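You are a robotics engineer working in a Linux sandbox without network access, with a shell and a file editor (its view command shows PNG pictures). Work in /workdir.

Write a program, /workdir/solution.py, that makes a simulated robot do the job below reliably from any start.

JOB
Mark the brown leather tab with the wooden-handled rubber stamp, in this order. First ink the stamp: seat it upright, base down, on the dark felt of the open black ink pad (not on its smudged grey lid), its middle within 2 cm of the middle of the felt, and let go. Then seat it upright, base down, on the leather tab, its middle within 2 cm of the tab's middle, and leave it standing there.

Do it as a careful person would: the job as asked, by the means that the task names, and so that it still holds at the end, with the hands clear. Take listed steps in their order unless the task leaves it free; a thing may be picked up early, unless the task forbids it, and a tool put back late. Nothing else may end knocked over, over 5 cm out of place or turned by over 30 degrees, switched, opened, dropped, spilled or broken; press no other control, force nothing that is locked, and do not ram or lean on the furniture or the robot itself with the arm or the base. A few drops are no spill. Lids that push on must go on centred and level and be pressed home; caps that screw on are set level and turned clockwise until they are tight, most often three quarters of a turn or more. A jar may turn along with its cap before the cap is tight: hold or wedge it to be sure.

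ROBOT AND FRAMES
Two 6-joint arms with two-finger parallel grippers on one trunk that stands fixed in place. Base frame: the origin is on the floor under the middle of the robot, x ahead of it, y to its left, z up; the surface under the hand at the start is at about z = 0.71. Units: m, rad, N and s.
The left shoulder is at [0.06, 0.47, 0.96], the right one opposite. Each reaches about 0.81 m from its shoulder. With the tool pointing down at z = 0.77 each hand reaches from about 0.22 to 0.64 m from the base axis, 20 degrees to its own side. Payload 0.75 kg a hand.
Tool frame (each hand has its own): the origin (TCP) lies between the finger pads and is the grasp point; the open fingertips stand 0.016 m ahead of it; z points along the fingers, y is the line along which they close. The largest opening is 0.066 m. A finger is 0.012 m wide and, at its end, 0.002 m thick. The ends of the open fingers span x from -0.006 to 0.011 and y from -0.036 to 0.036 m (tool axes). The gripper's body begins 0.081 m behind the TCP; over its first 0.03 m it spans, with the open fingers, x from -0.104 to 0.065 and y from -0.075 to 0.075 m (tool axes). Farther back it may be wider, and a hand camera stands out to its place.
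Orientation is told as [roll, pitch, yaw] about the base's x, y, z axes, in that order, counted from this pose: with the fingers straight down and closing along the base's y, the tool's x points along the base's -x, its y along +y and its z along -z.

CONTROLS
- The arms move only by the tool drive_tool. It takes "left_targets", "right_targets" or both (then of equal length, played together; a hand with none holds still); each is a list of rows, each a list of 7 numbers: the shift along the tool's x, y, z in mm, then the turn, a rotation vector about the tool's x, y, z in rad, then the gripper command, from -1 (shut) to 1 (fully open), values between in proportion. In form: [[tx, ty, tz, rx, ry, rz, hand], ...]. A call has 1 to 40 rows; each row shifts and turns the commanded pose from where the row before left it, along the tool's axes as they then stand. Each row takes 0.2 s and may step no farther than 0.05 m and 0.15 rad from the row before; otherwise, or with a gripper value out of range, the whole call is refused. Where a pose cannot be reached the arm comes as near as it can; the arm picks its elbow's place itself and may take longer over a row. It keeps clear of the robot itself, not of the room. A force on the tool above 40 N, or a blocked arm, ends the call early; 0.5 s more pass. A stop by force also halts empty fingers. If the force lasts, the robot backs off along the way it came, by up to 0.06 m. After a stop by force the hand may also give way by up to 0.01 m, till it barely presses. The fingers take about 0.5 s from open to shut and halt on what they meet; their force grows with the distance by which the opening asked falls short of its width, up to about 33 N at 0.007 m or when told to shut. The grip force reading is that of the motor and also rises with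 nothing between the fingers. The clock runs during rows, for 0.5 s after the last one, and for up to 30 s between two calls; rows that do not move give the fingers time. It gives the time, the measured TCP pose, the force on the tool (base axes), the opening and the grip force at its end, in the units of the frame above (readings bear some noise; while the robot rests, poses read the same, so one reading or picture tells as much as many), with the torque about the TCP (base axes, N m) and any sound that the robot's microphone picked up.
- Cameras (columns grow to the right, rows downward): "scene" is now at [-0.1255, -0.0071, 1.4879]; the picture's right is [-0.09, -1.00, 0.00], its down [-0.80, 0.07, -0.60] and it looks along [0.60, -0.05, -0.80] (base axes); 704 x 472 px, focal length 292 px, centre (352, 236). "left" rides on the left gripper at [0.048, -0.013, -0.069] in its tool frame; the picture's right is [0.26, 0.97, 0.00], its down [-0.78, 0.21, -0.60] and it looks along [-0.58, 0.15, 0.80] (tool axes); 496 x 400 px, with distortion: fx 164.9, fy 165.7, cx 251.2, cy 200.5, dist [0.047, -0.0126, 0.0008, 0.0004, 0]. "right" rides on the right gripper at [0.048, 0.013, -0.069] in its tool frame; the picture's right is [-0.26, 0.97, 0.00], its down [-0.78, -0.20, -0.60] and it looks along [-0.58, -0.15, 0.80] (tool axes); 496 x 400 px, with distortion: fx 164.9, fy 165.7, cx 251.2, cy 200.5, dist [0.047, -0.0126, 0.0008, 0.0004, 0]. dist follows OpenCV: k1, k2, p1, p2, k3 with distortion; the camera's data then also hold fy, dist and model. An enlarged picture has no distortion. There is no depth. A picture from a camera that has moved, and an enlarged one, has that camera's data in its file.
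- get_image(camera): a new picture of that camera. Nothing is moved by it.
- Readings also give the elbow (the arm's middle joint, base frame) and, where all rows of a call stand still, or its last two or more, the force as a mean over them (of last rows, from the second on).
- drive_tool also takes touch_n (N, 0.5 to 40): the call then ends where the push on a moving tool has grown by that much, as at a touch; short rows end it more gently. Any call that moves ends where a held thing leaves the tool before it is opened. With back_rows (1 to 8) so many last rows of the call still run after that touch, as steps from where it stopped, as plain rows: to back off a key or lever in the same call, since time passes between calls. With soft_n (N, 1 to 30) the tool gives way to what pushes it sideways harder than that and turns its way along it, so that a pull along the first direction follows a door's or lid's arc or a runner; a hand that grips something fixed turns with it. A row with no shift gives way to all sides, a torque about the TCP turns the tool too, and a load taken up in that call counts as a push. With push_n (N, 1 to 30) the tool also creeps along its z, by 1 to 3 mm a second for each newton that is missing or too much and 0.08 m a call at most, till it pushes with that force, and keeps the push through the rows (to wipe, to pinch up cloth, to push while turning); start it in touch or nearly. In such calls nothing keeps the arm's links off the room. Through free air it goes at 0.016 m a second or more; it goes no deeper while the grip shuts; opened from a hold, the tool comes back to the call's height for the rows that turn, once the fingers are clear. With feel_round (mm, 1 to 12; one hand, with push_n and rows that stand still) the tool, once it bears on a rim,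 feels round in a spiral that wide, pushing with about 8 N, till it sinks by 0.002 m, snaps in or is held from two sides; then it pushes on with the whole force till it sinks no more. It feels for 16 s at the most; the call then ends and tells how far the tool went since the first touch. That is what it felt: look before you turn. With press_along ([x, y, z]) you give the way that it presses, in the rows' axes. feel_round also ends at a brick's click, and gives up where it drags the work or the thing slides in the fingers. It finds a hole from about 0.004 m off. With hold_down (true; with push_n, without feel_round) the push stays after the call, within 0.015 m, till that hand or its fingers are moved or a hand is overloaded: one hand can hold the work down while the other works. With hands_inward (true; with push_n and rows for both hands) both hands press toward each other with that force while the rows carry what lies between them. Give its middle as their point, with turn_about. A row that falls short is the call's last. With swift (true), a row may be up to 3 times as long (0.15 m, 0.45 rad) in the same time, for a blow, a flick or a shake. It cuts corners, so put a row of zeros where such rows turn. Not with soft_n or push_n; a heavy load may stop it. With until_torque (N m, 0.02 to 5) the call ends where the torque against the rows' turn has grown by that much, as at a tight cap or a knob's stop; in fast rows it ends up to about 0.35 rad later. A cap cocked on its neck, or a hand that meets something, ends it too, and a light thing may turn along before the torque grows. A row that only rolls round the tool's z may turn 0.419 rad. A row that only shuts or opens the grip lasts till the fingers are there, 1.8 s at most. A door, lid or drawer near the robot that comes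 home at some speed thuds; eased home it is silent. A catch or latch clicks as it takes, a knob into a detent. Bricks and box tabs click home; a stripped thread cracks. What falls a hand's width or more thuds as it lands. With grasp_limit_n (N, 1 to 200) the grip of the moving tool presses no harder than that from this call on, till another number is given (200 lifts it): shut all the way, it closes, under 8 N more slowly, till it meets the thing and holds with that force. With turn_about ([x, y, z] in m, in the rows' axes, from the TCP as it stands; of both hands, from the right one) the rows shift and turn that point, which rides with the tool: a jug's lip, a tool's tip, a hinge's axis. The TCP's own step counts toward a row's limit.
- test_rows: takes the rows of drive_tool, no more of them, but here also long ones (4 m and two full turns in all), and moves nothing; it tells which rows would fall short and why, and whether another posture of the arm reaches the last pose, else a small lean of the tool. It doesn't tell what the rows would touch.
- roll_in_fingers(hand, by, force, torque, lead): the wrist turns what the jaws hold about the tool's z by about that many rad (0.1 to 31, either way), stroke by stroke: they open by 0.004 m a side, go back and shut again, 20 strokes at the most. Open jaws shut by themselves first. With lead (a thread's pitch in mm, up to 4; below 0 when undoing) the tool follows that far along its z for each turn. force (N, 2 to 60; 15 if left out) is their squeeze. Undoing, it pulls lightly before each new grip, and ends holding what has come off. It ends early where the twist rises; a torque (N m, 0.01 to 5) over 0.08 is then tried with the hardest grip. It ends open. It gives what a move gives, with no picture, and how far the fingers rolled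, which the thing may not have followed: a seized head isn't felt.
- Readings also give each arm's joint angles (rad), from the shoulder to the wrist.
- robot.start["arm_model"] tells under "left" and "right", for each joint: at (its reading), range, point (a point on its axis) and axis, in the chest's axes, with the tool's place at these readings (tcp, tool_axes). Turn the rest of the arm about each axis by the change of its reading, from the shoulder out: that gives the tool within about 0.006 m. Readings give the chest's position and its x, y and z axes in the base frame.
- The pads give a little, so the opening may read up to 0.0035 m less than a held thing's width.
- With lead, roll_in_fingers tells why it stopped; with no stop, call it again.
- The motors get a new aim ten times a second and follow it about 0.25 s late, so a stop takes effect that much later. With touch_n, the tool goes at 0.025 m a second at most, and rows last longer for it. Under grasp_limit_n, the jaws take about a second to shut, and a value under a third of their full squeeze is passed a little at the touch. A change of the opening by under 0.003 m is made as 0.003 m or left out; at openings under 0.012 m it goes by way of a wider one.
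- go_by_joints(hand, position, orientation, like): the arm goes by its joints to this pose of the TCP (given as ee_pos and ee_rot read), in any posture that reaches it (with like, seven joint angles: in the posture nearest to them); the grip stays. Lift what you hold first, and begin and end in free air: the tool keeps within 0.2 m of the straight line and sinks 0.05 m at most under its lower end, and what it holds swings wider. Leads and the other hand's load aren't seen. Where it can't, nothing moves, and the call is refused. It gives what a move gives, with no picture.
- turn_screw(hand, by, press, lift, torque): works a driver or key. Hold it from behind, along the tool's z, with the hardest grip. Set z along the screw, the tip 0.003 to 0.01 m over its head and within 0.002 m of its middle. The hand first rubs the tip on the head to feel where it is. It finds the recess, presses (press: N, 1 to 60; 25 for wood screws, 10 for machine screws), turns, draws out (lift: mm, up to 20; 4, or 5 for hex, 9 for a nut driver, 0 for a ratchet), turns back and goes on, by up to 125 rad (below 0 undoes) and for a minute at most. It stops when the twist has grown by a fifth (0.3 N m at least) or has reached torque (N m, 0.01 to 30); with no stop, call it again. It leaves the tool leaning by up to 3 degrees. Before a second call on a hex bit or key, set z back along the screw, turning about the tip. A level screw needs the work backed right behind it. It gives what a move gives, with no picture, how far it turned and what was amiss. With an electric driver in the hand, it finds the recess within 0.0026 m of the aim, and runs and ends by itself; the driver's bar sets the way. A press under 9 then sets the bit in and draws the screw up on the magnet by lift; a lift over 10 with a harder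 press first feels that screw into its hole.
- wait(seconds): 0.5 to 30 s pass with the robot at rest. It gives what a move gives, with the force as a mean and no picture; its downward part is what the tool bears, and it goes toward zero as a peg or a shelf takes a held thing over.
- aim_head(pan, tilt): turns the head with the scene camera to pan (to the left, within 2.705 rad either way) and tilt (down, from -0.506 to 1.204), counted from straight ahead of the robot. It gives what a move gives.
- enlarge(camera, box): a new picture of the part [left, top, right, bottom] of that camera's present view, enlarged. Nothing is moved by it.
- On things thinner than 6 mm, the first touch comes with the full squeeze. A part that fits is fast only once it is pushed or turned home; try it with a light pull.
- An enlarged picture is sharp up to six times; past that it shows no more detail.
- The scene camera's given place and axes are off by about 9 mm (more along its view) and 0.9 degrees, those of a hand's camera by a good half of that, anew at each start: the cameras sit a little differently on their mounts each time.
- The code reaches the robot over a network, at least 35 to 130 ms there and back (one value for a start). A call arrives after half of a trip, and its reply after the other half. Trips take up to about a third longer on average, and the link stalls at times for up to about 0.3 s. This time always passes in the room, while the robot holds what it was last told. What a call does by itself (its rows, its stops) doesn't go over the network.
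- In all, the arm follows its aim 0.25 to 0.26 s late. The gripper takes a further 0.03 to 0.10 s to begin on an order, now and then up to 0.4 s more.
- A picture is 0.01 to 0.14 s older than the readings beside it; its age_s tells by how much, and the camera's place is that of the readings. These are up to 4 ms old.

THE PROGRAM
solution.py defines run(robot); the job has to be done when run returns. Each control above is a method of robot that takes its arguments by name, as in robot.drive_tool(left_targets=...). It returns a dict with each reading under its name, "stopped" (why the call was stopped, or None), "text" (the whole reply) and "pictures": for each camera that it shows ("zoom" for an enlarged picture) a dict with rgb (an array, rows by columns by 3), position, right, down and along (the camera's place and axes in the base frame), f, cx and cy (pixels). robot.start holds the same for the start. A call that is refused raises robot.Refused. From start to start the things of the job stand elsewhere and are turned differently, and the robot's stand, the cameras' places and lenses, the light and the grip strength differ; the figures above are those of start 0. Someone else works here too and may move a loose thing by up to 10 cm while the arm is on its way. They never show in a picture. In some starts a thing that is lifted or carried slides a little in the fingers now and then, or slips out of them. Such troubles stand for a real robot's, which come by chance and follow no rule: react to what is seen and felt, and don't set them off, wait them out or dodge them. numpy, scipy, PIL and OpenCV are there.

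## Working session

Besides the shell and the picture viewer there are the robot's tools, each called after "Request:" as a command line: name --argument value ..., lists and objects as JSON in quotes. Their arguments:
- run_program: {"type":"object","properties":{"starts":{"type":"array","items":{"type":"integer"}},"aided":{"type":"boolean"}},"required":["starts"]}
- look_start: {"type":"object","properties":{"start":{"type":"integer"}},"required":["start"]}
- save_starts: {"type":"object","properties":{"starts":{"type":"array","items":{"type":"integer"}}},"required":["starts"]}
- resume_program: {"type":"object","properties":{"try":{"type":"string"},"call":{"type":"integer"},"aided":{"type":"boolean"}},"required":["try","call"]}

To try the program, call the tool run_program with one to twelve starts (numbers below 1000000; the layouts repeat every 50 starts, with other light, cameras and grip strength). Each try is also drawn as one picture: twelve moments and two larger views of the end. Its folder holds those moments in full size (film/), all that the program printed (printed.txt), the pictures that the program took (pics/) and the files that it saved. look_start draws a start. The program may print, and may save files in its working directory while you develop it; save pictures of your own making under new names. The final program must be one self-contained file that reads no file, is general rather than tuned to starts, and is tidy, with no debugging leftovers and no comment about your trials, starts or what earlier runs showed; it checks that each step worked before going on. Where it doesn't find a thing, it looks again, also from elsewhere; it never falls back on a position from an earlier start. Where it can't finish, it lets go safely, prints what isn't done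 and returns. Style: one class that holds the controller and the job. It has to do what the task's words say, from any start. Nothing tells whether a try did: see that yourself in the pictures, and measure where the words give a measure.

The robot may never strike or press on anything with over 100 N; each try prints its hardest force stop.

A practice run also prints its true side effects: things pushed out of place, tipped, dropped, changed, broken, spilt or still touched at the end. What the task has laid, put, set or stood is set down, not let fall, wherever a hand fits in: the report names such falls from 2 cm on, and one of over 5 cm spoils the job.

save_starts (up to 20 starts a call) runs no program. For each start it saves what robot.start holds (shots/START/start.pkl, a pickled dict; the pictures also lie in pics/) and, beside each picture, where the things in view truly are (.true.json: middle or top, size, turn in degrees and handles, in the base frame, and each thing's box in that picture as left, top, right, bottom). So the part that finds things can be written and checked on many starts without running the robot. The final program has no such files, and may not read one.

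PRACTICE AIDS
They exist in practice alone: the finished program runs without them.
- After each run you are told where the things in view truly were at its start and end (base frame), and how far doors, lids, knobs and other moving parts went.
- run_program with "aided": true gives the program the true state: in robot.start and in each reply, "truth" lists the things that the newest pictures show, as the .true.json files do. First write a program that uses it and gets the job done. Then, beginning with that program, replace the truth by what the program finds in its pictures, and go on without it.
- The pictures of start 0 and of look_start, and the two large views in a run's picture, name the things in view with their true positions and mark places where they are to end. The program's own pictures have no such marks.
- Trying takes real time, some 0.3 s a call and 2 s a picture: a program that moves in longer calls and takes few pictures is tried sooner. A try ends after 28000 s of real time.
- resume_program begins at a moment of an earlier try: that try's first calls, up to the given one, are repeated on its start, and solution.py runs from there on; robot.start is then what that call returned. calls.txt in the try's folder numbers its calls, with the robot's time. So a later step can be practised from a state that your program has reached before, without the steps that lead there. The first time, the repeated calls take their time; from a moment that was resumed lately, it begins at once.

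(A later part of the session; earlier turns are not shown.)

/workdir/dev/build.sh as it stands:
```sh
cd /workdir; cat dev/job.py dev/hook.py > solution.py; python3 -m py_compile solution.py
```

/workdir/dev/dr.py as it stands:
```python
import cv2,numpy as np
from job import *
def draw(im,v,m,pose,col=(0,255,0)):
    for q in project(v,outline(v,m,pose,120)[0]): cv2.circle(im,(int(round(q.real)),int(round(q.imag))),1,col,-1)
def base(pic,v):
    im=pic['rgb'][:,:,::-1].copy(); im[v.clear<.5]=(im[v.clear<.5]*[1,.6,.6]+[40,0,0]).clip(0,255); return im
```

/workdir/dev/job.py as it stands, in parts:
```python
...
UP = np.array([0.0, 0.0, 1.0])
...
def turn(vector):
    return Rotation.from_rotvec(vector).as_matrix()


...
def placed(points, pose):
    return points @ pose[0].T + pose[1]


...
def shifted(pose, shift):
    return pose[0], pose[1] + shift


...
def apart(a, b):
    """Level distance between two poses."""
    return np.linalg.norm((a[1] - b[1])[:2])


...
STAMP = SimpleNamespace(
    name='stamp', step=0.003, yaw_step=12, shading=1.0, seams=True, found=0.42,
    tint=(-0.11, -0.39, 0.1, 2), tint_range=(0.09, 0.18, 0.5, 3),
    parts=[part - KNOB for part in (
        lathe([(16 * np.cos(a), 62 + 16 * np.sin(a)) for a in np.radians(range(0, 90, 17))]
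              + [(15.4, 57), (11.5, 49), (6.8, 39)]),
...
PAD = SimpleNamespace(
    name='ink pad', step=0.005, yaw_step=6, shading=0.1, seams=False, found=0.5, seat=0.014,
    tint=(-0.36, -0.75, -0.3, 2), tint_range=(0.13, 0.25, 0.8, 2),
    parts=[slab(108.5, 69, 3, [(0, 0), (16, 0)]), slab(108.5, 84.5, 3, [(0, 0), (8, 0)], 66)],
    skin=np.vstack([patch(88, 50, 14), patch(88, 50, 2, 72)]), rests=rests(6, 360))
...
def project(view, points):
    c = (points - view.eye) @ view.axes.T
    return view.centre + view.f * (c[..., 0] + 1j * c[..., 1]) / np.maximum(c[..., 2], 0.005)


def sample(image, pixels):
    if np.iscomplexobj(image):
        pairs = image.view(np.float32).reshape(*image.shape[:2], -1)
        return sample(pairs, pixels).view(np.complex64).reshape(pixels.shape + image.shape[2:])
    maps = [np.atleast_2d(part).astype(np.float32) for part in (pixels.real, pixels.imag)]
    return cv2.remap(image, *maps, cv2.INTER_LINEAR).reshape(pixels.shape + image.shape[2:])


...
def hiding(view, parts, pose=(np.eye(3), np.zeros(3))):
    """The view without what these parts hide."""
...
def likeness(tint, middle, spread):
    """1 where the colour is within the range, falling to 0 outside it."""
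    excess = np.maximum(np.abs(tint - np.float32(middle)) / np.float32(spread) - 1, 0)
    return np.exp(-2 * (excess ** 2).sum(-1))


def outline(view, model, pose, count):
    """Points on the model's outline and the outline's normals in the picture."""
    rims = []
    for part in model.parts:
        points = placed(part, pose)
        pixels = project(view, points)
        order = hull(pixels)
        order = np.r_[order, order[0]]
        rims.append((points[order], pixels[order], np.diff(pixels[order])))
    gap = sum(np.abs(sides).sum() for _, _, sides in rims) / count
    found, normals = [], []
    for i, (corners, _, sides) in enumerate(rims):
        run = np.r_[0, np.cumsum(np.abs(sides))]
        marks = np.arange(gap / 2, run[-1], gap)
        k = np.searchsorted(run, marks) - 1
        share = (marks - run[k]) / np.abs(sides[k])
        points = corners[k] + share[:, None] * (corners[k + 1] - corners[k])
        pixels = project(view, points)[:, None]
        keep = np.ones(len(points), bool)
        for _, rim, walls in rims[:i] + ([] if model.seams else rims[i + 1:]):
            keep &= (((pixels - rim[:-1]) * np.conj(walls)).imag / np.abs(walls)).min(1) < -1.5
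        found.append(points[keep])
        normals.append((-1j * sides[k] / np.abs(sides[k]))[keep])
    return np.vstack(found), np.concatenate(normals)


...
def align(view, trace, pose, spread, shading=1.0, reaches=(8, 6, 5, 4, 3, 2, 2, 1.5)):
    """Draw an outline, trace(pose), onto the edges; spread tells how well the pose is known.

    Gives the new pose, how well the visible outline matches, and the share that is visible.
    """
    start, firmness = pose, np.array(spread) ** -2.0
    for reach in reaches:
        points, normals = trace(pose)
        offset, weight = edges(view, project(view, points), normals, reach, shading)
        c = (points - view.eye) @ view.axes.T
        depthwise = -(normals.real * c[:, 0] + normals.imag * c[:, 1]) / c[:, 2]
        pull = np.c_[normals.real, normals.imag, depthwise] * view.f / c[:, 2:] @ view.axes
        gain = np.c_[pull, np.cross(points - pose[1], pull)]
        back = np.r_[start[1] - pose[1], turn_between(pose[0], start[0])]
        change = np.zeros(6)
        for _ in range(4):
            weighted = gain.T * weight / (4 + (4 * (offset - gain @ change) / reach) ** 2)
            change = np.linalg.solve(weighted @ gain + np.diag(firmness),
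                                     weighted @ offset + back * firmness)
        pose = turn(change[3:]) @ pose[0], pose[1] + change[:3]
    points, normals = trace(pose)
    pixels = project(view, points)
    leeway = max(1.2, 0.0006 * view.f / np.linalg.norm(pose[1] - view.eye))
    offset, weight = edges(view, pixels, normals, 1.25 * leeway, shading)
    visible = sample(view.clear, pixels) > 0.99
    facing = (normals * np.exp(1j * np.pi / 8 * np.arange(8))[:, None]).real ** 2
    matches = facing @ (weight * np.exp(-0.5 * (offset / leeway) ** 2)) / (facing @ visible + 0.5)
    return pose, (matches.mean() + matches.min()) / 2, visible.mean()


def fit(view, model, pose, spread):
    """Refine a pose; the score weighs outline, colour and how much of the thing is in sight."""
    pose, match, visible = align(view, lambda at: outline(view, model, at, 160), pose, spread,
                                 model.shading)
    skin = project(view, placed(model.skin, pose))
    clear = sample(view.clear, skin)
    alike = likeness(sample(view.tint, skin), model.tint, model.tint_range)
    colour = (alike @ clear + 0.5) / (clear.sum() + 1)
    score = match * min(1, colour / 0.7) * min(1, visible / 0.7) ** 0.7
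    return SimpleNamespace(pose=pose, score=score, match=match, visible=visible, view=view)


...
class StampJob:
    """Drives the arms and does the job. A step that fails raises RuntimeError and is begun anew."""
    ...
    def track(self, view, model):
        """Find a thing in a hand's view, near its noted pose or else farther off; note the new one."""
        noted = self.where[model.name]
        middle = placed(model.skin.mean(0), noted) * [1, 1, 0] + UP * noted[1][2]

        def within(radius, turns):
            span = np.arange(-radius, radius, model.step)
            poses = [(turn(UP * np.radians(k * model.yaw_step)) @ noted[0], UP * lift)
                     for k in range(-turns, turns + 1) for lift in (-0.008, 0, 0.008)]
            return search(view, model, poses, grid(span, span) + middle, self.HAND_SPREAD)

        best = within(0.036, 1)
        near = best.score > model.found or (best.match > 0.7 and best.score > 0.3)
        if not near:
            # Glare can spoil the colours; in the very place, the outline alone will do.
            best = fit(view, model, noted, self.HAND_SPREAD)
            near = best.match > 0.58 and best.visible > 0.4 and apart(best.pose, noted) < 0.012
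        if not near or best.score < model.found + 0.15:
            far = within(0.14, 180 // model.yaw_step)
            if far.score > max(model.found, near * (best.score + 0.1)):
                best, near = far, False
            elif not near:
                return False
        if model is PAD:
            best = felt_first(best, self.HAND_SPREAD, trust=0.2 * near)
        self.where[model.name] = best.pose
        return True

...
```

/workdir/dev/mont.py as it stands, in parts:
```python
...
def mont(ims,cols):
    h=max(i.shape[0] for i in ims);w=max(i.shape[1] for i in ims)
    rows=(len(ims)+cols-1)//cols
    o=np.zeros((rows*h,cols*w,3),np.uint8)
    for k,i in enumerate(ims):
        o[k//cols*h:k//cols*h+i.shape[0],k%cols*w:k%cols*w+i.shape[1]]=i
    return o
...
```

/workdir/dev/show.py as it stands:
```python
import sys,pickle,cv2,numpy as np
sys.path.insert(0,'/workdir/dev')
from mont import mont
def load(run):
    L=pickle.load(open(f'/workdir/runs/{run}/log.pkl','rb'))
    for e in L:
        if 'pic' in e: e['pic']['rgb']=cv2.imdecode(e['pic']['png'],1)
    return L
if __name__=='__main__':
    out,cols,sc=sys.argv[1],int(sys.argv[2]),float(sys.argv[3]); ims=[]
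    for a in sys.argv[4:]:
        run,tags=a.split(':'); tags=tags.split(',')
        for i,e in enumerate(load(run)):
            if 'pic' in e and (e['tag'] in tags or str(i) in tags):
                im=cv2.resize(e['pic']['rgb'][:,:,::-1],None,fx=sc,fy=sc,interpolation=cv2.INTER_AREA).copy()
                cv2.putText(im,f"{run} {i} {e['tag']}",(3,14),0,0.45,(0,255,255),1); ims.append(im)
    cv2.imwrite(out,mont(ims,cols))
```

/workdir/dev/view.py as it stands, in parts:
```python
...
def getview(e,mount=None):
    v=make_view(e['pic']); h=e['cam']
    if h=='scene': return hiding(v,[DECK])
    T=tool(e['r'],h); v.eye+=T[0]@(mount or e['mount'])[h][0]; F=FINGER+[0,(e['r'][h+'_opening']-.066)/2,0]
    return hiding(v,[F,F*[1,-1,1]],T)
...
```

Request:
run_program --starts '[55,73,77,51]' --aided true

```text
start 55: the program ran to its end; ended at 210 s after 135 calls; force stops 0; side effects: none; picture: runs/012_start55/film.png
truly, at the start (base frame, m): rubber stamp middle [0.463, 0.221, 0.749], turned -90.0 degrees; ink pad top [0.507, -0.029, 0.724], turned 144.0 degrees; middle of the leather tab top [0.52, -0.22, 0.713], turned 24.0 degrees; ink pad middle [0.486, -0.058, 0.718], turned 144.0 degrees; leather tab middle [0.52, -0.22, 0.712], turned -66.0 degrees; snap tray middle [0.782, 0.123, 0.734], turned -90.0 degrees; zip bag middle [0.746, -0.091, 0.711], its own corners [[0.708, -0.129, 0.711], [0.766, -0.141, 0.711], [0.784, -0.058, 0.711], [0.725, -0.046, 0.711]], 100% lying open; snap fastener middle [0.761, -0.17, 0.712], turned -86.0 degrees
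truly, at the end (base frame, m): rubber stamp middle [0.521, -0.221, 0.752], turned -66.0 degrees; ink pad top [0.506, -0.028, 0.724], turned 145.0 degrees; middle of the leather tab top [0.52, -0.22, 0.713], turned 24.0 degrees; leather tab middle [0.52, -0.22, 0.712], turned -66.0 degrees; zip bag middle [0.726, 0.423, 0.741], its own corners [[0.782, 0.433, 0.737], [0.732, 0.481, 0.746], [0.67, 0.414, 0.746], [0.724, 0.368, 0.746]], 100% lying open
Beginning the step anew: the left arm did not get where it was sent.
The stamp stands on the ink pad.
The stamp stands on the leather tab.

start 73: the program ran to its end; ended at 240 s after 154 calls; force stops 0; side effects: none; picture: runs/012_start73/film.png
truly, at the start (base frame, m): rubber stamp middle [0.46, 0.316, 0.749], turned -90.0 degrees; ink pad top [0.309, -0.109, 0.724], turned -8.0 degrees; middle of the leather tab top [0.451, -0.021, 0.713], turned -163.0 degrees; ink pad middle [0.314, -0.073, 0.718], turned -8.0 degrees; leather tab middle [0.451, -0.021, 0.712], turned 107.0 degrees; snap fastener middle [0.578, -0.101, 0.712], turned -56.0 degrees; snap fastener middle [0.589, -0.118, 0.712], turned -53.0 degrees; snap fastener middle [0.599, -0.101, 0.712], turned -85.0 degrees; zip bag middle [0.596, -0.041, 0.711], its own corners [[0.558, -0.079, 0.711], [0.616, -0.091, 0.711], [0.634, -0.008, 0.711], [0.575, 0.004, 0.711]], 100% lying open; snap fastener middle [0.611, -0.12, 0.712], turned -86.0 degrees; zip bag middle [0.614, 0.41, 0.741], its own corners [[0.563, 0.457, 0.749], [0.557, 0.372, 0.732], [0.661, 0.363, 0.747], [0.668, 0.447, 0.739]], 100% lying open; snap fastener middle [0.638, -0.049, 0.712], turned -44.0 degrees; snap fastener middle [0.643, -0.067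, 0.712], turned -64.0 degrees; zip bag middle [0.576, 0.473, 0.741], its own corners [[0.632, 0.483, 0.737], [0.582, 0.532, 0.746], [0.52, 0.464, 0.746], [0.574, 0.419, 0.746]], 100% lying open; zip bag middle [0.637, 0.374, 0.742], its own corners [[0.643, 0.436, 0.738], [0.582, 0.404, 0.746], [0.628, 0.314, 0.739], [0.69, 0.349, 0.745]], 100% lying open; snap fastener middle [0.641, -0.016, 0.712], turned -18.0 degrees
truly, at the end (base frame, m): rubber stamp middle [0.451, -0.02, 0.752], turned -73.0 degrees; ink pad top [0.309, -0.109, 0.724], turned -8.0 degrees; middle of the leather tab top [0.451, -0.021, 0.713], turned -163.0 degrees; zip bag middle [0.576, 0.473, 0.741], its own corners [[0.632, 0.483, 0.737], [0.582, 0.532, 0.746], [0.52, 0.464, 0.746], [0.574, 0.419, 0.746]], 100% lying open; zip bag middle [0.602, 0.476, 0.742], its own corners [[0.592, 0.414, 0.743], [0.655, 0.442, 0.744], [0.613, 0.535, 0.741], [0.551, 0.503, 0.751]], 100% lying open; zip bag middle [0.614, 0.41, 0.741], its own corners [[0.563, 0.457, 0.749], [0.557, 0.372, 0.732], [0.661, 0.363, 0.747], [0.668, 0.447, 0.739]], 100% lying open; zip bag middle [0.615, 0.525, 0.742], its own corners [[0.64, 0.464, 0.739], [0.68, 0.532, 0.74], [0.592, 0.583, 0.751], [0.555, 0.514, 0.751]], 100% lying open; zip bag middle [0.637, 0.374, 0.742], its own corners [[0.643, 0.436, 0.738], [0.582, 0.404, 0.746], [0.628, 0.314, 0.739], [0.69, 0.349, 0.745]], 100% lying open; zip bag middle [0.607, 0.554, 0.738], its own corners [[0.609, 0.492, 0.736], [0.665, 0.534, 0.738], [0.608, 0.61, 0.725], [0.553, 0.566, 0.724]], 97% lying open; zip bag middle [0.65, 0.495, 0.74], its own corners [[0.653, 0.428, 0.738], [0.715, 0.48, 0.74], [0.649, 0.559, 0.747], [0.589, 0.505, 0.741]], 100% lying open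; bag wad middle [0.654, 0.436, 0.726], turned -93.0 degrees; bag wad middle [0.654, 0.514, 0.726], turned -87.0 degrees; zip bag middle [0.672, 0.551, 0.743], its own corners [[0.632, 0.592, 0.748], [0.619, 0.533, 0.743], [0.707, 0.512, 0.743], [0.72, 0.571, 0.738]], 100% lying open; zip bag middle [0.698, 0.417, 0.74], its own corners [[0.634, 0.441, 0.744], [0.648, 0.372, 0.743], [0.757, 0.393, 0.737], [0.742, 0.46, 0.752]], 100% lying open; zip bag middle [0.695, 0.375, 0.741], its own corners [[0.739, 0.413, 0.734], [0.67, 0.428, 0.739], [0.651, 0.34, 0.749], [0.721, 0.327, 0.753]], 100% lying open; zip bag middle [0.7, 0.489, 0.741], its own corners [[0.7, 0.552, 0.737], [0.641, 0.513, 0.744], [0.697, 0.43, 0.737], [0.756, 0.47, 0.748]], 100% lying open
The stamp stands on the ink pad.
Beginning the step anew: the leather tab is no longer where it was seen.
The stamp stands on the leather tab.

start 77: the program ran to its end; ended at 190 s after 124 calls; force stops 0; side effects: none; picture: runs/012_start77/film.png
truly, at the start (base frame, m): rubber stamp middle [0.343, 0.228, 0.749], turned -90.0 degrees; ink pad top [0.31, 0.024, 0.724], turned 83.0 degrees; middle of the leather tab top [0.364, -0.176, 0.713], turned -121.0 degrees; zip bag middle [0.537, 0.374, 0.742], its own corners [[0.543, 0.436, 0.738], [0.482, 0.404, 0.746], [0.528, 0.314, 0.739], [0.59, 0.349, 0.745]], 100% lying open; snap tray middle [0.532, 0.173, 0.734], turned -90.0 degrees; zip bag middle [0.514, 0.41, 0.741], its own corners [[0.463, 0.457, 0.749], [0.457, 0.372, 0.732], [0.561, 0.363, 0.747], [0.568, 0.448, 0.739]], 100% lying open; zip bag middle [0.595, 0.375, 0.741], its own corners [[0.639, 0.413, 0.734], [0.57, 0.428, 0.739], [0.551, 0.34, 0.749], [0.621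, 0.327, 0.753]], 100% lying open; leather tab middle [0.364, -0.176, 0.712], turned 149.0 degrees; zip bag middle [0.476, 0.473, 0.741], its own corners [[0.532, 0.484, 0.737], [0.482, 0.532, 0.746], [0.42, 0.465, 0.746], [0.474, 0.419, 0.746]], 100% lying open; zip bag middle [0.502, 0.476, 0.742], its own corners [[0.492, 0.414, 0.743], [0.555, 0.442, 0.744], [0.513, 0.536, 0.741], [0.451, 0.503, 0.751]], 100% lying open; zip bag middle [0.598, 0.417, 0.74], its own corners [[0.534, 0.441, 0.744], [0.548, 0.372, 0.743], [0.657, 0.393, 0.737], [0.642, 0.46, 0.752]], 100% lying open; bag wad middle [0.554, 0.436, 0.726], turned -93.0 degrees; zip bag middle [0.648, 0.4, 0.742], its own corners [[0.628, 0.451, 0.749], [0.594, 0.4, 0.739], [0.663, 0.353, 0.747], [0.697, 0.403, 0.75]], 100% lying open; zip bag middle [0.55, 0.495, 0.74], its own corners [[0.553, 0.428, 0.738], [0.615, 0.48, 0.74], [0.549, 0.559, 0.747], [0.489, 0.505, 0.741]], 100% lying open; snap fastener middle [0.478, -0.101, 0.712], turned -56.0 degrees; snap fastener middle [0.489, -0.118, 0.712], turned -53.0 degrees
truly, at the end (base frame, m): rubber stamp middle [0.362, -0.174, 0.752], turned -31.0 degrees; ink pad top [0.31, 0.024, 0.724], turned 83.0 degrees; middle of the leather tab top [0.364, -0.176, 0.713], turned -121.0 degrees; zip bag middle [0.476, 0.473, 0.741], its own corners [[0.532, 0.484, 0.737], [0.482, 0.532, 0.746], [0.42, 0.465, 0.746], [0.474, 0.419, 0.746]], 100% lying open; zip bag middle [0.502, 0.476, 0.742], its own corners [[0.492, 0.414, 0.743], [0.555, 0.442, 0.744], [0.513, 0.536, 0.741], [0.451, 0.503, 0.751]], 100% lying open; zip bag middle [0.514, 0.41, 0.741], its own corners [[0.463, 0.457, 0.749], [0.457, 0.372, 0.732], [0.561, 0.363, 0.747], [0.568, 0.448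, 0.739]], 100% lying open; zip bag middle [0.537, 0.374, 0.742], its own corners [[0.543, 0.436, 0.738], [0.482, 0.404, 0.746], [0.528, 0.314, 0.739], [0.59, 0.349, 0.745]], 100% lying open; zip bag middle [0.515, 0.525, 0.742], its own corners [[0.54, 0.464, 0.739], [0.58, 0.532, 0.74], [0.492, 0.583, 0.751], [0.455, 0.514, 0.751]], 100% lying open; zip bag middle [0.507, 0.554, 0.738], its own corners [[0.509, 0.492, 0.736], [0.565, 0.534, 0.738], [0.508, 0.61, 0.725], [0.453, 0.566, 0.724]], 97% lying open; zip bag middle [0.55, 0.495, 0.74], its own corners [[0.553, 0.428, 0.738], [0.615, 0.48, 0.74], [0.549, 0.559, 0.747], [0.489, 0.505, 0.741]], 100% lying open; bag wad middle [0.554, 0.436, 0.726], turned -93.0 degrees; bag wad middle [0.554, 0.514, 0.726], turned -87.0 degrees; zip bag middle [0.598, 0.417, 0.74], its own corners [[0.534, 0.441, 0.744], [0.548, 0.372, 0.743], [0.657, 0.393, 0.737], [0.642, 0.46, 0.752]], 100% lying open; zip bag middle [0.595, 0.375, 0.741], its own corners [[0.639, 0.413, 0.734], [0.57, 0.428, 0.739], [0.551, 0.34, 0.749], [0.621, 0.327, 0.753]], 100% lying open; zip bag middle [0.572, 0.551, 0.743], its own corners [[0.532, 0.592, 0.748], [0.519, 0.533, 0.743], [0.607, 0.512, 0.743], [0.62, 0.571, 0.738]], 100% lying open; zip bag middle [0.6, 0.489, 0.741], its own corners [[0.6, 0.552, 0.737], [0.541, 0.513, 0.744], [0.597, 0.43, 0.737], [0.656, 0.47, 0.748]], 100% lying open
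Beginning the step anew: the ink pad is no longer where it was seen.
The stamp stands on the ink pad.
The stamp stands on the leather tab.

start 51: the program ran to its end; ended at 258 s after 162 calls; force stops 0; side effects: none; picture: runs/012_start51/film.png
truly, at the start (base frame, m): rubber stamp middle [0.356, 0.182, 0.749], turned -90.0 degrees; ink pad top [0.421, -0.088, 0.724], turned 152.0 degrees; middle of the leather tab top [0.269, -0.265, 0.713], turned -132.0 degrees; snap tray middle [0.582, 0.124, 0.734], turned -90.0 degrees; ink pad middle [0.404, -0.12, 0.718], turned 152.0 degrees; snap fastener middle [0.528, -0.151, 0.712], turned -55.0 degrees; snap fastener middle [0.539, -0.167, 0.712], turned -53.0 degrees; leather tab middle [0.269, -0.265, 0.712], turned 138.0 degrees; snap fastener middle [0.549, -0.15, 0.712], turned -85.0 degrees; snap fastener middle [0.561, -0.17, 0.712], turned -86.0 degrees; zip bag middle [0.546, -0.091, 0.711], its own corners [[0.508, -0.129, 0.711], [0.566, -0.141, 0.711], [0.584, -0.058, 0.711], [0.525, -0.045, 0.711]], 100% lying open; zip bag middle [0.587, 0.324, 0.742], its own corners [[0.593, 0.386, 0.738], [0.532, 0.354, 0.746], [0.578, 0.265, 0.739], [0.64, 0.299, 0.745]], 100% lying open; zip bag middle [0.564, 0.36, 0.741], its own corners [[0.513, 0.407, 0.749], [0.507, 0.322, 0.732], [0.611, 0.313, 0.747], [0.617, 0.398, 0.739]], 100% lying open; zip bag middle [0.644, 0.325, 0.741], its own corners [[0.689, 0.363, 0.734], [0.62, 0.378, 0.739], [0.601, 0.29, 0.749], [0.671, 0.277, 0.753]], 100% lying open; zip bag middle [0.526, 0.423, 0.741], its own corners [[0.582, 0.434, 0.737], [0.532, 0.482, 0.746], [0.47, 0.415, 0.746], [0.524, 0.369, 0.746]], 100% lying open; bag wad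 middle [0.604, 0.386, 0.726], turned -93.0 degrees
truly, at the end (base frame, m): rubber stamp middle [0.272, -0.267, 0.752], turned -42.0 degrees; ink pad top [0.421, -0.088, 0.724], turned 152.0 degrees; middle of the leather tab top [0.269, -0.265, 0.713], turned -132.0 degrees; zip bag middle [0.526, 0.423, 0.741], its own corners [[0.582, 0.434, 0.737], [0.532, 0.482, 0.746], [0.47, 0.415, 0.746], [0.524, 0.369, 0.746]], 100% lying open; zip bag middle [0.552, 0.426, 0.742], its own corners [[0.542, 0.364, 0.743], [0.605, 0.392, 0.744], [0.563, 0.486, 0.741], [0.501, 0.453, 0.751]], 100% lying open; zip bag middle [0.564, 0.36, 0.741], its own corners [[0.513, 0.407, 0.749], [0.507, 0.322, 0.732], [0.611, 0.313, 0.747], [0.617, 0.398, 0.739]], 100% lying open; leather tab middle [0.269, -0.265, 0.712], turned 138.0 degrees; zip bag middle [0.565, 0.475, 0.742], its own corners [[0.59, 0.414, 0.739], [0.63, 0.483, 0.74], [0.542, 0.533, 0.751], [0.505, 0.464, 0.751]], 100% lying open; zip bag middle [0.557, 0.504, 0.738], its own corners [[0.559, 0.443, 0.736], [0.615, 0.484, 0.738], [0.558, 0.56, 0.725], [0.503, 0.516, 0.724]], 97% lying open; zip bag middle [0.6, 0.445, 0.74], its own corners [[0.603, 0.378, 0.738], [0.665, 0.43, 0.74], [0.599, 0.509, 0.747], [0.539, 0.455, 0.741]], 100% lying open; zip bag middle [0.587, 0.324, 0.742], its own corners [[0.593, 0.386, 0.738], [0.532, 0.354, 0.746], [0.578, 0.265, 0.739], [0.64, 0.299, 0.745]], 100% lying open; bag wad middle [0.604, 0.386, 0.726], turned -93.0 degrees; bag wad middle [0.604, 0.464, 0.726], turned -87.0 degrees; zip bag middle [0.621, 0.501, 0.743], its own corners [[0.582, 0.542, 0.748], [0.569, 0.483, 0.743], [0.657, 0.462, 0.743], [0.67, 0.521, 0.738]], 100% lying open; zip bag middle [0.65,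 0.44, 0.741], its own corners [[0.65, 0.503, 0.737], [0.591, 0.463, 0.744], [0.647, 0.38, 0.737], [0.706, 0.42, 0.748]], 100% lying open; zip bag middle [0.648, 0.368, 0.74], its own corners [[0.584, 0.391, 0.744], [0.597, 0.322, 0.743], [0.706, 0.343, 0.737], [0.692, 0.41, 0.752]], 100% lying open
Beginning the step anew: the ink pad is no longer where it was seen.
The stamp stands on the ink pad.
The stamp stands on the leather tab.
```

```bash
cd /workdir; for s in 55 73 77 51; do echo "## $s"; grep -E "^JOG|^plan|RESULT|STOP|TRUE MOVE| (9|93|183) [0-9]\.[0-9]+ v" runs/012_start$s/trace.txt | grep -vE "stamp 9 0.[5-9]" | sed 's/ mount.*//; s/\[[ 0-9.-]*\] err/err/; s/ lean.*//; s/direct //' | cut -c1-200 | awk '/STOP/{if(n++>1)next} {print}' | head -26; done
```

```text
## 55
JOG stamp 0.052 318 34
JOG ink pad 0.089 257 19
plan ('left', 0, 24) 4.3 False 0.3s t 7.8
    pic 2 stamp 9 0.14 v1.0 err [ 25. -12.  23.] yaw 38
    pic 2 stamp 93 0.67 v1.0 err [-1. -0.  1.] yaw -2
plan ('left', -60, 16) 5.6 False 0.4s t 27.8
plan ('left', -60, 16) 4.0 False 0.4s t 35.2
  STOP 46 None ["left hand out of reach, approached as far as the arm can: row 1 (row 1: the arm can't take that pose from this posture; short by 0.0 m and 0.052 rad)"]
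plan ('right', 15, 24) 5.4 True 0.1s t 82.1
plan ('right', 15, 24) 2.2 True 0.1s t 102.2
    pic 18 ink pad 9 0.38 v0.3 err [-4. -4.  2.] yaw -1
    pic 18 ink pad 183 0.37 v0.3 err [-4. -4.  2.] yaw -1
    pic 19 ink pad 9 0.40 v0.3 err [-1.  2.  1.] yaw 0
    pic 19 ink pad 183 0.40 v0.6 err [3. 3. 5.] yaw -2
    pic 20 ink pad 9 0.38 v0.4 err [24. 35. 10.] yaw -1
    pic 20 ink pad 183 0.39 v0.6 err [-4. -3.  3.] yaw -1
RESULT ink pad True TRUE off [4. 7.] yaw 1 tilt 0 seen [5] t 147.9
JOG leather tab 0.091 291 28
plan ('right', 45, 24) 4.3 True 0.1s t 147.9
plan ('right', 45, 24) 2.8 True 0.1s t 168.2
    pic 30 leather tab 9 0.00 v0.5 err [ 51. -56.  -1.] yaw 15
    pic 30 leather tab 93 0.63 v0.5 err [-4. -2.  3.] yaw -2
    pic 31 leather tab 9 0.84 v1.0 err [-6. -2.  0.] yaw -1
RESULT leather tab True TRUE off [ 1. -1.] yaw 0 tilt 0 seen [['ink pad', 'stamp']] t 209.3
## 73
JOG stamp 0.051 5 19
JOG ink pad 0.092 264 -28
plan ('left', -45, 0) 4.2 False 0.6s t 5.9
    pic 2 stamp 9 0.22 v0.9 err [96. 29. 13.] yaw 6
    pic 2 stamp 93 0.69 v1.0 err [-1. -2.  1.] yaw 3
plan ('left', -45, 0) -0.3 False 0.6s t 27.2
plan ('left', -45, 0) -0.3 False 0.6s t 31.8
plan ('right', 15, 0) 1.8 True 0.2s t 65.5
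plan ('right', 15, 0) -0.8 True 0.2s t 86.9
    pic 16 ink pad 9 0.64 v0.6 err [ 8.  5. -6.] yaw 1
    pic 16 ink pad 183 0.64 v0.6 err [ 8.  5. -6.] yaw 1
RESULT ink pad True TRUE off [ 2. -2.] yaw 0 tilt 0 seen [2] t 123.0
JOG leather tab 0.081 195 33
plan ('right', 60, 0) 0.5 True 0.2s t 123.0
plan ('right', 60, 0) -1.6 True 0.2s t 144.6
    pic 27 leather tab 9 0.03 v1.0 err [-102.   19.    3.] yaw 36
    pic 27 leather tab 93 0.37 v0.2 err [16. 27.  2.] yaw 89
    pic 28 leather tab 9 0.02 v1.0 err [-106.   14.   11.] yaw 35
    pic 28 leather tab 93 0.08 v0.7 err [-143.   42.   -7.] yaw 66
    pic 29 leather tab 9 0.01 v0.5 err [-79.  18.   8.] yaw 30
    pic 29 leather tab 93 0.10 v0.6 err [ -76. -111.   25.] yaw -17
plan ('right', 90, 16) 3.6 True 0.3s t 184.1
plan ('right', 90, 16) 1.2 True 0.2s t 205.9
    pic 39 leather tab 9 0.92 v1.0 err [3. 4. 1.] yaw 1
RESULT leather tab True TRUE off [0. 1.] yaw 0 tilt 0 seen [['ink pad', 'stamp']] t 239.1
## 77
JOG stamp 0.095 226 -18
JOG ink pad 0.1 113 -22
plan ('left', -30, 0) 0.3 True 0.2s t 6.1
    pic 2 stamp 9 0.22 v1.0 err [-26. -21.   2.] yaw 2
    pic 2 stamp 93 0.73 v0.9 err [-2. -0. -1.] yaw -0
plan ('left', -30, 0) -1.8 True 0.1s t 25.6
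plan ('left', -30, 0) -1.8 True 0.1s t 30.0
    pic 8 ink pad 9 0.04 v0.7 err [ 7. 67. 21.] yaw -27
    pic 8 ink pad 183 0.47 v0.3 err [-2. -2. -0.] yaw -1
    pic 9 ink pad 9 0.02 v0.5 err [ 0. 57. 15.] yaw -29
    pic 9 ink pad 183 0.21 v0.4 err [-75.  17.  13.] yaw -5
    pic 10 ink pad 9 0.00 v0.5 err [ 2. 92.  3.] yaw -20
    pic 10 ink pad 183 0.49 v0.5 err [-1.  0.  2.] yaw -1
plan ('left', -60, 0) 0.3 True 0.2s t 70.1
plan ('left', -60, 0) -1.7 True 0.1s t 89.2
    pic 20 ink pad 9 0.88 v0.7 err [-1.  1.  1.] yaw -0
RESULT ink pad True TRUE off [ 4. -3.] yaw -1 tilt 0 seen [5] t 121.7
JOG leather tab 0.066 214 -13
plan ('right', 30, 8) 1.8 True 0.2s t 121.7
plan ('right', 30, 8) -0.4 True 0.2s t 142.7
    pic 27 stamp 93 0.54 v1.0 err [-1.  1.  1.] yaw 4
    pic 32 leather tab 9 0.02 v0.8 err [-93. -35.  13.] yaw -33
    pic 32 leather tab 93 0.22 v0.2 err [ 17. 102.  12.] yaw 72
    pic 33 leather tab 9 0.01 v0.3 err [-29.  -9.   4.] yaw -9
    pic 33 leather tab 93 0.63 v0.6 err [ 2.  6. -1.] yaw 4
    pic 34 leather tab 9 0.76 v1.0 err [2. 0. 2.] yaw 3
## 51
JOG stamp 0.068 149 -33
JOG ink pad 0.067 279 29
plan ('left', -45, 0) 0.9 False 1.3s t 7.7
    pic 2 stamp 9 0.19 v1.0 err [-31.  11.   7.] yaw -17
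    pic 2 stamp 93 0.65 v1.0 err [ -2. -13.   7.] yaw -5
plan ('left', -45, 0) -0.8 False 0.5s t 28.5
plan ('left', -45, 0) -0.8 False 0.5s t 34.0
plan ('right', 30, 8) 1.3 True 0.2s t 65.5
plan ('right', 30, 8) -0.8 True 0.2s t 87.2
    pic 16 ink pad 9 0.83 v0.7 err [-4. -6. -4.] yaw 5
    pic 17 ink pad 9 0.45 v0.3 err [ 3. -6. -2.] yaw 5
    pic 17 ink pad 183 0.57 v0.6 err [ 3. -5. -2.] yaw 5
    pic 18 ink pad 9 0.44 v0.7 err [35. 59.  3.] yaw 4
    pic 18 ink pad 183 0.44 v0.7 err [ 5. -8. -1.] yaw 5
    pic 19 ink pad 9 0.08 v0.3 err [36. 54.  2.] yaw 3
    pic 19 ink pad 183 0.38 v0.3 err [153. 194.  -5.] yaw 32
    pic 20 ink pad 9 0.44 v0.5 err [36. 57. -5.] yaw 4
    pic 20 ink pad 183 0.44 v0.5 err [36. 57. -5.] yaw 4
plan ('right', 0, 8) 1.7 True 0.5s t 144.8
plan ('right', 0, 8) -0.1 True 0.2s t 166.4
    pic 30 ink pad 9 0.80 v0.6 err [-3. -6.  0.] yaw 5
RESULT ink pad True TRUE off [ 3. -4.] yaw 0 tilt 0 seen [5] t 198.2
JOG leather tab 0.052 1 16
plan ('right', 45, 0) 0.3 True 0.2s t 198.2
plan ('right', 45, 0) -1.7 True 0.2s t 217.7
    pic 42 leather tab 9 0.19 v0.5 err [ 15. -20.  -5.] yaw 5
```

```bash
cd /workdir; OMP_NUM_THREADS=1 python3 dev/view.py 4 0.7 012_start51:16-20 012_start55:18-20; grep -B6 -A3 "STOP 46" runs/012_start55/trace.txt | cut -c1-130; grep -c STOP runs/012_start55/trace.txt
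```

```text
  move lift l 3 calls, off [-0.9  1.2 -0.5] call 31
    pic 8 held 0.71 v0.7 [ -0.4  -0.  -11.5] open 0.0248 26.4 foot 0.746 0.748 err [-0.  3. -1.] yaw 1 lean 1/0 Fz -7.4
  move stand_at l 3 calls, off [-0.2  1.3  0.5] call 35
  move set_down l 5 calls, off [ 0.5 -0.4  3.5] call 40
    pic 9 held 0.69 v0.7 [ -1.4   0.9 -13.8] open 0.0245 27.2 foot 0.725 0.725 err [1. 2. 0.] yaw -1 lean 1/1 Fz 7.7
    pic 10 held 0.69 v0.7 [ -1.4   0.9 -13.8] open 0.0245 26.7 foot 0.725 0.725 err [0. 1. 0.] yaw -1 lean 1/1 Fz 11.2
  STOP 46 None ["left hand out of reach, approached as far as the arm can: row 1 (row 1: the arm can't take that pose from this po
    pic 11 ink pad 60 0.62 v0.7 [512. -27. 709.] err [ 5.  1. -1.] yaw 0 lean 0/None 2.1s
    pic 12 ink pad 60 0.75 v1.0 [512. -27. 709.] err [ 5.  1. -1.] yaw 0 lean 0/None 1.7s
    pic 11 stamp 75 0.63 v1.0 [472.  -0. 786.] err [ 2.  1. -1.] yaw -1 lean 0/4 5.6s
1
```

View /workdir/dev/m1.png

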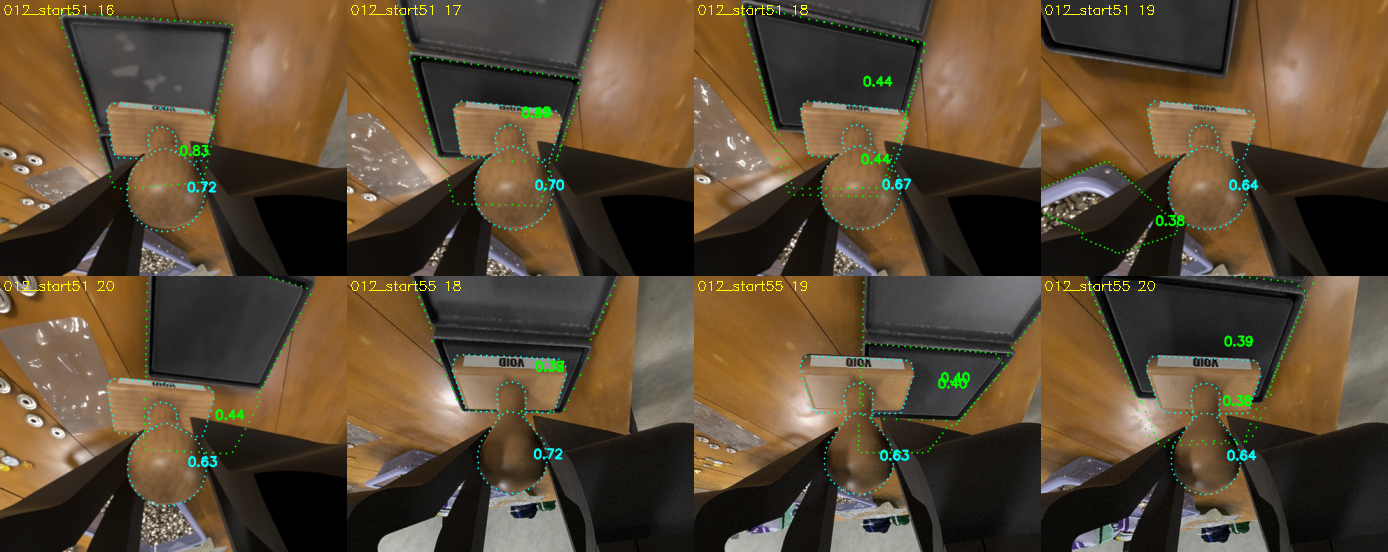

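```bash
cd /workdir; cp dev/job.py dev/job_v2.py; python3 - <<'E'
s=open('dev/job.py').read()
def rep(a,b,n=1):
    global s
    assert s.count(a)==n,(a,s.count(a))
    s=s.replace(a,b)
rep('''    return pose, (matches.mean() + matches.min()) / 2, visible.mean()
''','''    depth = np.maximum((points - view.eye) @ view.axes[2], 0.005)
    return pose, (matches.mean() + matches.min()) / 2, np.average(visible, weights=depth)
''')
rep('''    skin = project(view, placed(model.skin, pose))
    clear = sample(view.clear, skin)
    alike = likeness(sample(view.tint, skin), model.tint, model.tint_range)
    colour = (alike @ clear + 0.5) / (clear.sum() + 1)
    score =''','''    colour = coloured(view, model, project(view, placed(model.skin, pose)))
    if model is PAD:
        # Its hinge is an edge too, but only its true outline has something else outside it.
        points, normals = outline(view, model, pose, 80)
        match *= min(1, 1.15 - 1.5 * coloured(view, model, project(view, points) + 7 * normals))
    score =''')
rep('''def outline(view, model, pose, count):
    """Points on the model's outline and the outline's normals in the picture."""''','''def coloured(view, model, pixels):
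    """The share of these pixels, of those in sight, that have the model's colour."""
    clear = sample(view.clear, pixels)
    alike = likeness(sample(view.tint, pixels), model.tint, model.tint_range)
    return (alike @ clear + 0.5) / (clear.sum() + 1)


def outline(view, model, pose, count):
    """Points on the model's outline and the outline's outward normals in the picture."""''')
open('dev/job.py','w').write(s)
E
cat > dev/replay2.py <<'E'
import sys,importlib,time; sys.path.insert(0,'/workdir/dev')
from view import *
J=importlib.import_module(sys.argv[1]); name=sys.argv[2]; m={'pad':J.PAD,'tab':J.TAB}[name]
rng=np.random.default_rng(0); C={}; bad=[]
for run in sys.argv[3:]:
    L=load(run)
    for i,e in enumerate(L):
        if not e['load']: continue
        h=e['cam']; P=[f for f in e['fits'] if f[0]=='stamp'][0][1]
        b=[t for t in e['truth'] if t['name'].endswith(m.name) and 'top' in t][0]; c=[t for t in e['truth'] if t['name']==m.name and 'centre' in t][0]
        a=[t for t in e['truth'] if t['name']=='rubber stamp'][0]
        if P[1][2]-.062<.735 or np.hypot(*(P[1]-b['top'])[:2])>.1: continue
        off=P[1]-np.ravel(a['handles']); off*=np.linalg.norm(off)<.02
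        T=(turn(UP*np.radians(c['yaw'])),np.array(b['top'])-UP*m.seat+off)
        v=hiding(getview(e),STAMP.parts,P)
        f=J.fit(v,m,T,J.StampJob.HAND_SPREAD); C.setdefault('m',[]).append((f.match,f.visible,f.score))
        for kind,d,y in(('near',.018,.1),('far',.08,.5)):
            g=rng.uniform(0,6.28); j=J.StampJob.__new__(J.StampJob); j.where={m.name:(turn(UP*rng.uniform(-y,y))@T[0],T[1]+[d*np.cos(g),d*np.sin(g),0])}
            ok=j.track(v,m); err=apart(j.where[m.name],T); k='lost' if not ok else 'ok' if err<.014 else 'WRONG'
            C[kind,k]=C.get((kind,k),0)+1
            if k=='WRONG': bad.append('%s:%d %s %.0f'%(run,i,kind,err*1000))
q=np.array(C.pop('m')); print(sys.argv[1],name,sorted(C.items()),bad); print(' match/vis/score pct 5,25,50',np.percentile(q,[5,25,50],axis=0).T.round(2).tolist())
E
R=$(cd runs; ls -d 012_* 011_* 008_start8 010_start18 010_start3); export OMP_NUM_THREADS=1; (timeout 560 python3 dev/replay2.py job_v2 pad $R > /tmp/a.txt 2>&1 &) ; timeout 560 python3 dev/replay2.py job pad $R; sleep 5; cat /tmp/a.txt
```

```text
job pad [(('far', 'lost'), 31), (('far', 'ok'), 25), (('near', 'lost'), 18), (('near', 'ok'), 38)] []
 match/vis/score pct 5,25,50 [[0.21, 0.35, 0.61], [0.19, 0.36, 0.49], [0.11, 0.24, 0.46]]
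job_v2 pad [(('far', 'WRONG'), 2), (('far', 'lost'), 20), (('far', 'ok'), 34), (('near', 'WRONG'), 1), (('near', 'lost'), 10), (('near', 'ok'), 45)] ['012_start51:17 near 71', '012_start51:17 far 71', '012_start51:31 far 70']
 match/vis/score pct 5,25,50 [[0.21, 0.52, 0.71], [0.07, 0.32, 0.45], [0.09, 0.26, 0.55]]
```

```bash
cd /workdir; cat > dev/out.py <<'E'
import sys; sys.path.insert(0,'/workdir/dev')
from view import *
import job_v2
m=PAD; rows=[]; ims=[]
for run in sys.argv[1:]:
    L=load(run)
    for i,e in enumerate(L):
        if not e['load']: continue
        P=[f for f in e['fits'] if f[0]=='stamp'][0][1]
        b=[t for t in e['truth'] if t['name'].endswith(m.name) and 'top' in t][0]; c=[t for t in e['truth'] if t['name']==m.name and 'centre' in t][0]
        a=[t for t in e['truth'] if t['name']=='rubber stamp'][0]
        if P[1][2]-.062<.735 or np.hypot(*(P[1]-b['top'])[:2])>.1: continue
        off=P[1]-np.ravel(a['handles']); off*=np.linalg.norm(off)<.02
        T=(turn(UP*np.radians(c['yaw'])),np.array(b['top'])-UP*m.seat+off)
        v=hiding(getview(e),STAMP.parts,P)
        f=max((job_v2.fit(v,m,shifted(T,np.array(d)),StampJob.HAND_SPREAD) for d in [(0,0,0),(.006,0,0),(-.006,0,0),(0,.006,0),(0,-.006,0)]),key=lambda f:f.match)
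        p,n=outline(v,m,f.pose,80); px=project(v,p)
        o=[coloured(v,m,px+k*n) for k in(7,14)]; rows.append((f.match,*o,coloured(v,m,project(v,placed(m.skin,f.pose))),sample(v.clear,px).sum()))
        if o[0]>.25 or f.match<.5:
            im=e['pic']['rgb'][:,:,::-1].copy(); im[likeness(v.tint,m.tint,m.tint_range)*v.clear>.5,0]=160; draw(im,v,m,f.pose); cv2.putText(im,'%s:%d m%.2f o%.2f'%(run[9:],i,f.match,o[0]),(5,380),0,.9,(0,255,255),2); ims.append(cv2.resize(im,(248,197),interpolation=cv2.INTER_AREA))
print(np.percentile(rows,[5,25,50,75,95],axis=0).T.round(2),len(rows),len(ims))
cv2.imwrite('/workdir/dev/m1.png',mont(ims[::max(1,len(ims)//15)][:15],5))
E
OMP_NUM_THREADS=1 python3 dev/out.py $(cd runs; ls -d 012_* 011_* 010_start18 010_start3)
```

```text
[[6.400e-01 7.100e-01 7.700e-01 8.200e-01 8.900e-01]
 [2.000e-02 5.000e-02 1.300e-01 2.100e-01 4.400e-01]
 [2.000e-02 6.000e-02 9.000e-02 2.200e-01 4.500e-01]
 [9.500e-01 9.700e-01 9.800e-01 9.800e-01 9.800e-01]
 [4.300e+00 1.700e+01 2.903e+01 3.650e+01 4.000e+01]] 47 9
```

View /workdir/dev/m1.png

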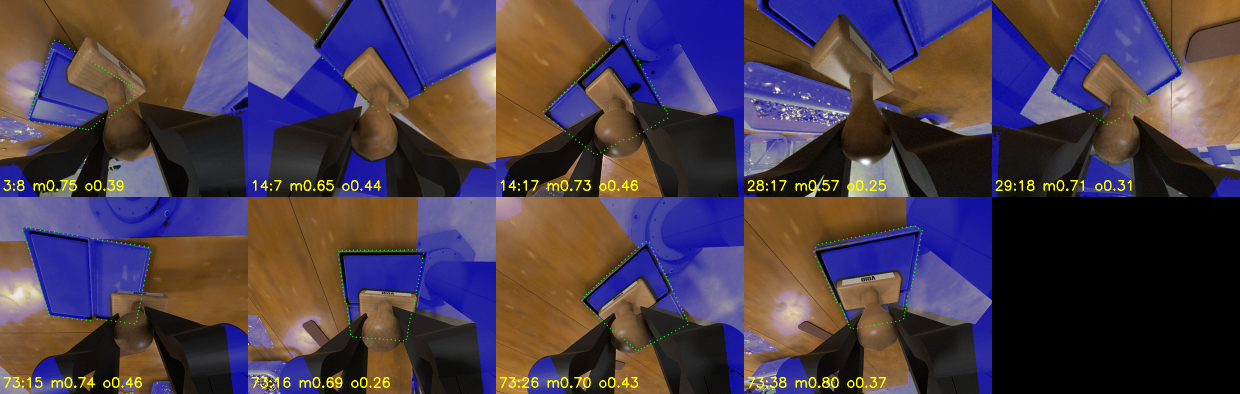

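```bash
cd /workdir; python3 - <<'E'
s=open('dev/job.py').read()
def rep(a,b,n=1):
    global s
    assert s.count(a)==n,(a,s.count(a))
    s=s.replace(a,b)
def block(start,end,new):
    global s
    i=s.index(start); j=s.index(end,i)
    s=s[:i]+new+s[j:]
block("def coloured(","def outline(","")
block("    colour = coloured(","    score =",'''    skin = project(view, placed(model.skin, pose))
    clear = sample(view.clear, skin)
    alike = likeness(sample(view.tint, skin), model.tint, model.tint_range)
    colour = (alike @ clear + 0.5) / (clear.sum() + 1)
''')
rep("if far.score > max(model.found, near * (best.score + 0.1)):","if far.score > max(0.62, near * (best.score + 0.1)):")
rep("if not near or best.score < model.found + 0.15:","if not near or best.score < 0.55:")
open('dev/job.py','w').write(s)
E
R=$(cd runs; ls -d 012_* 011_* 008_start8 010_start18 010_start3); export OMP_NUM_THREADS=1; (timeout 560 python3 dev/replay2.py job tab $R > /tmp/a.txt 2>&1 &) ; timeout 560 python3 dev/replay2.py job pad $R; sleep 5; cat /tmp/a.txt
(cat dev/job.py dev/hook.py dev/exp2.py; echo "_TODO=['drop ink pad','drop leather tab']") > solution.py; python3 -m py_compile solution.py
```

```text
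job pad [(('far', 'lost'), 30), (('far', 'ok'), 26), (('near', 'lost'), 8), (('near', 'ok'), 48)] []
 match/vis/score pct 5,25,50 [[0.21, 0.52, 0.71], [0.19, 0.36, 0.49], [0.12, 0.32, 0.57]]
job tab [(('far', 'lost'), 7), (('far', 'ok'), 23), (('near', 'lost'), 2), (('near', 'ok'), 28)] []
 match/vis/score pct 5,25,50 [[0.35, 0.83, 0.88], [0.09, 0.43, 0.55], [0.1, 0.6, 0.76]]
```

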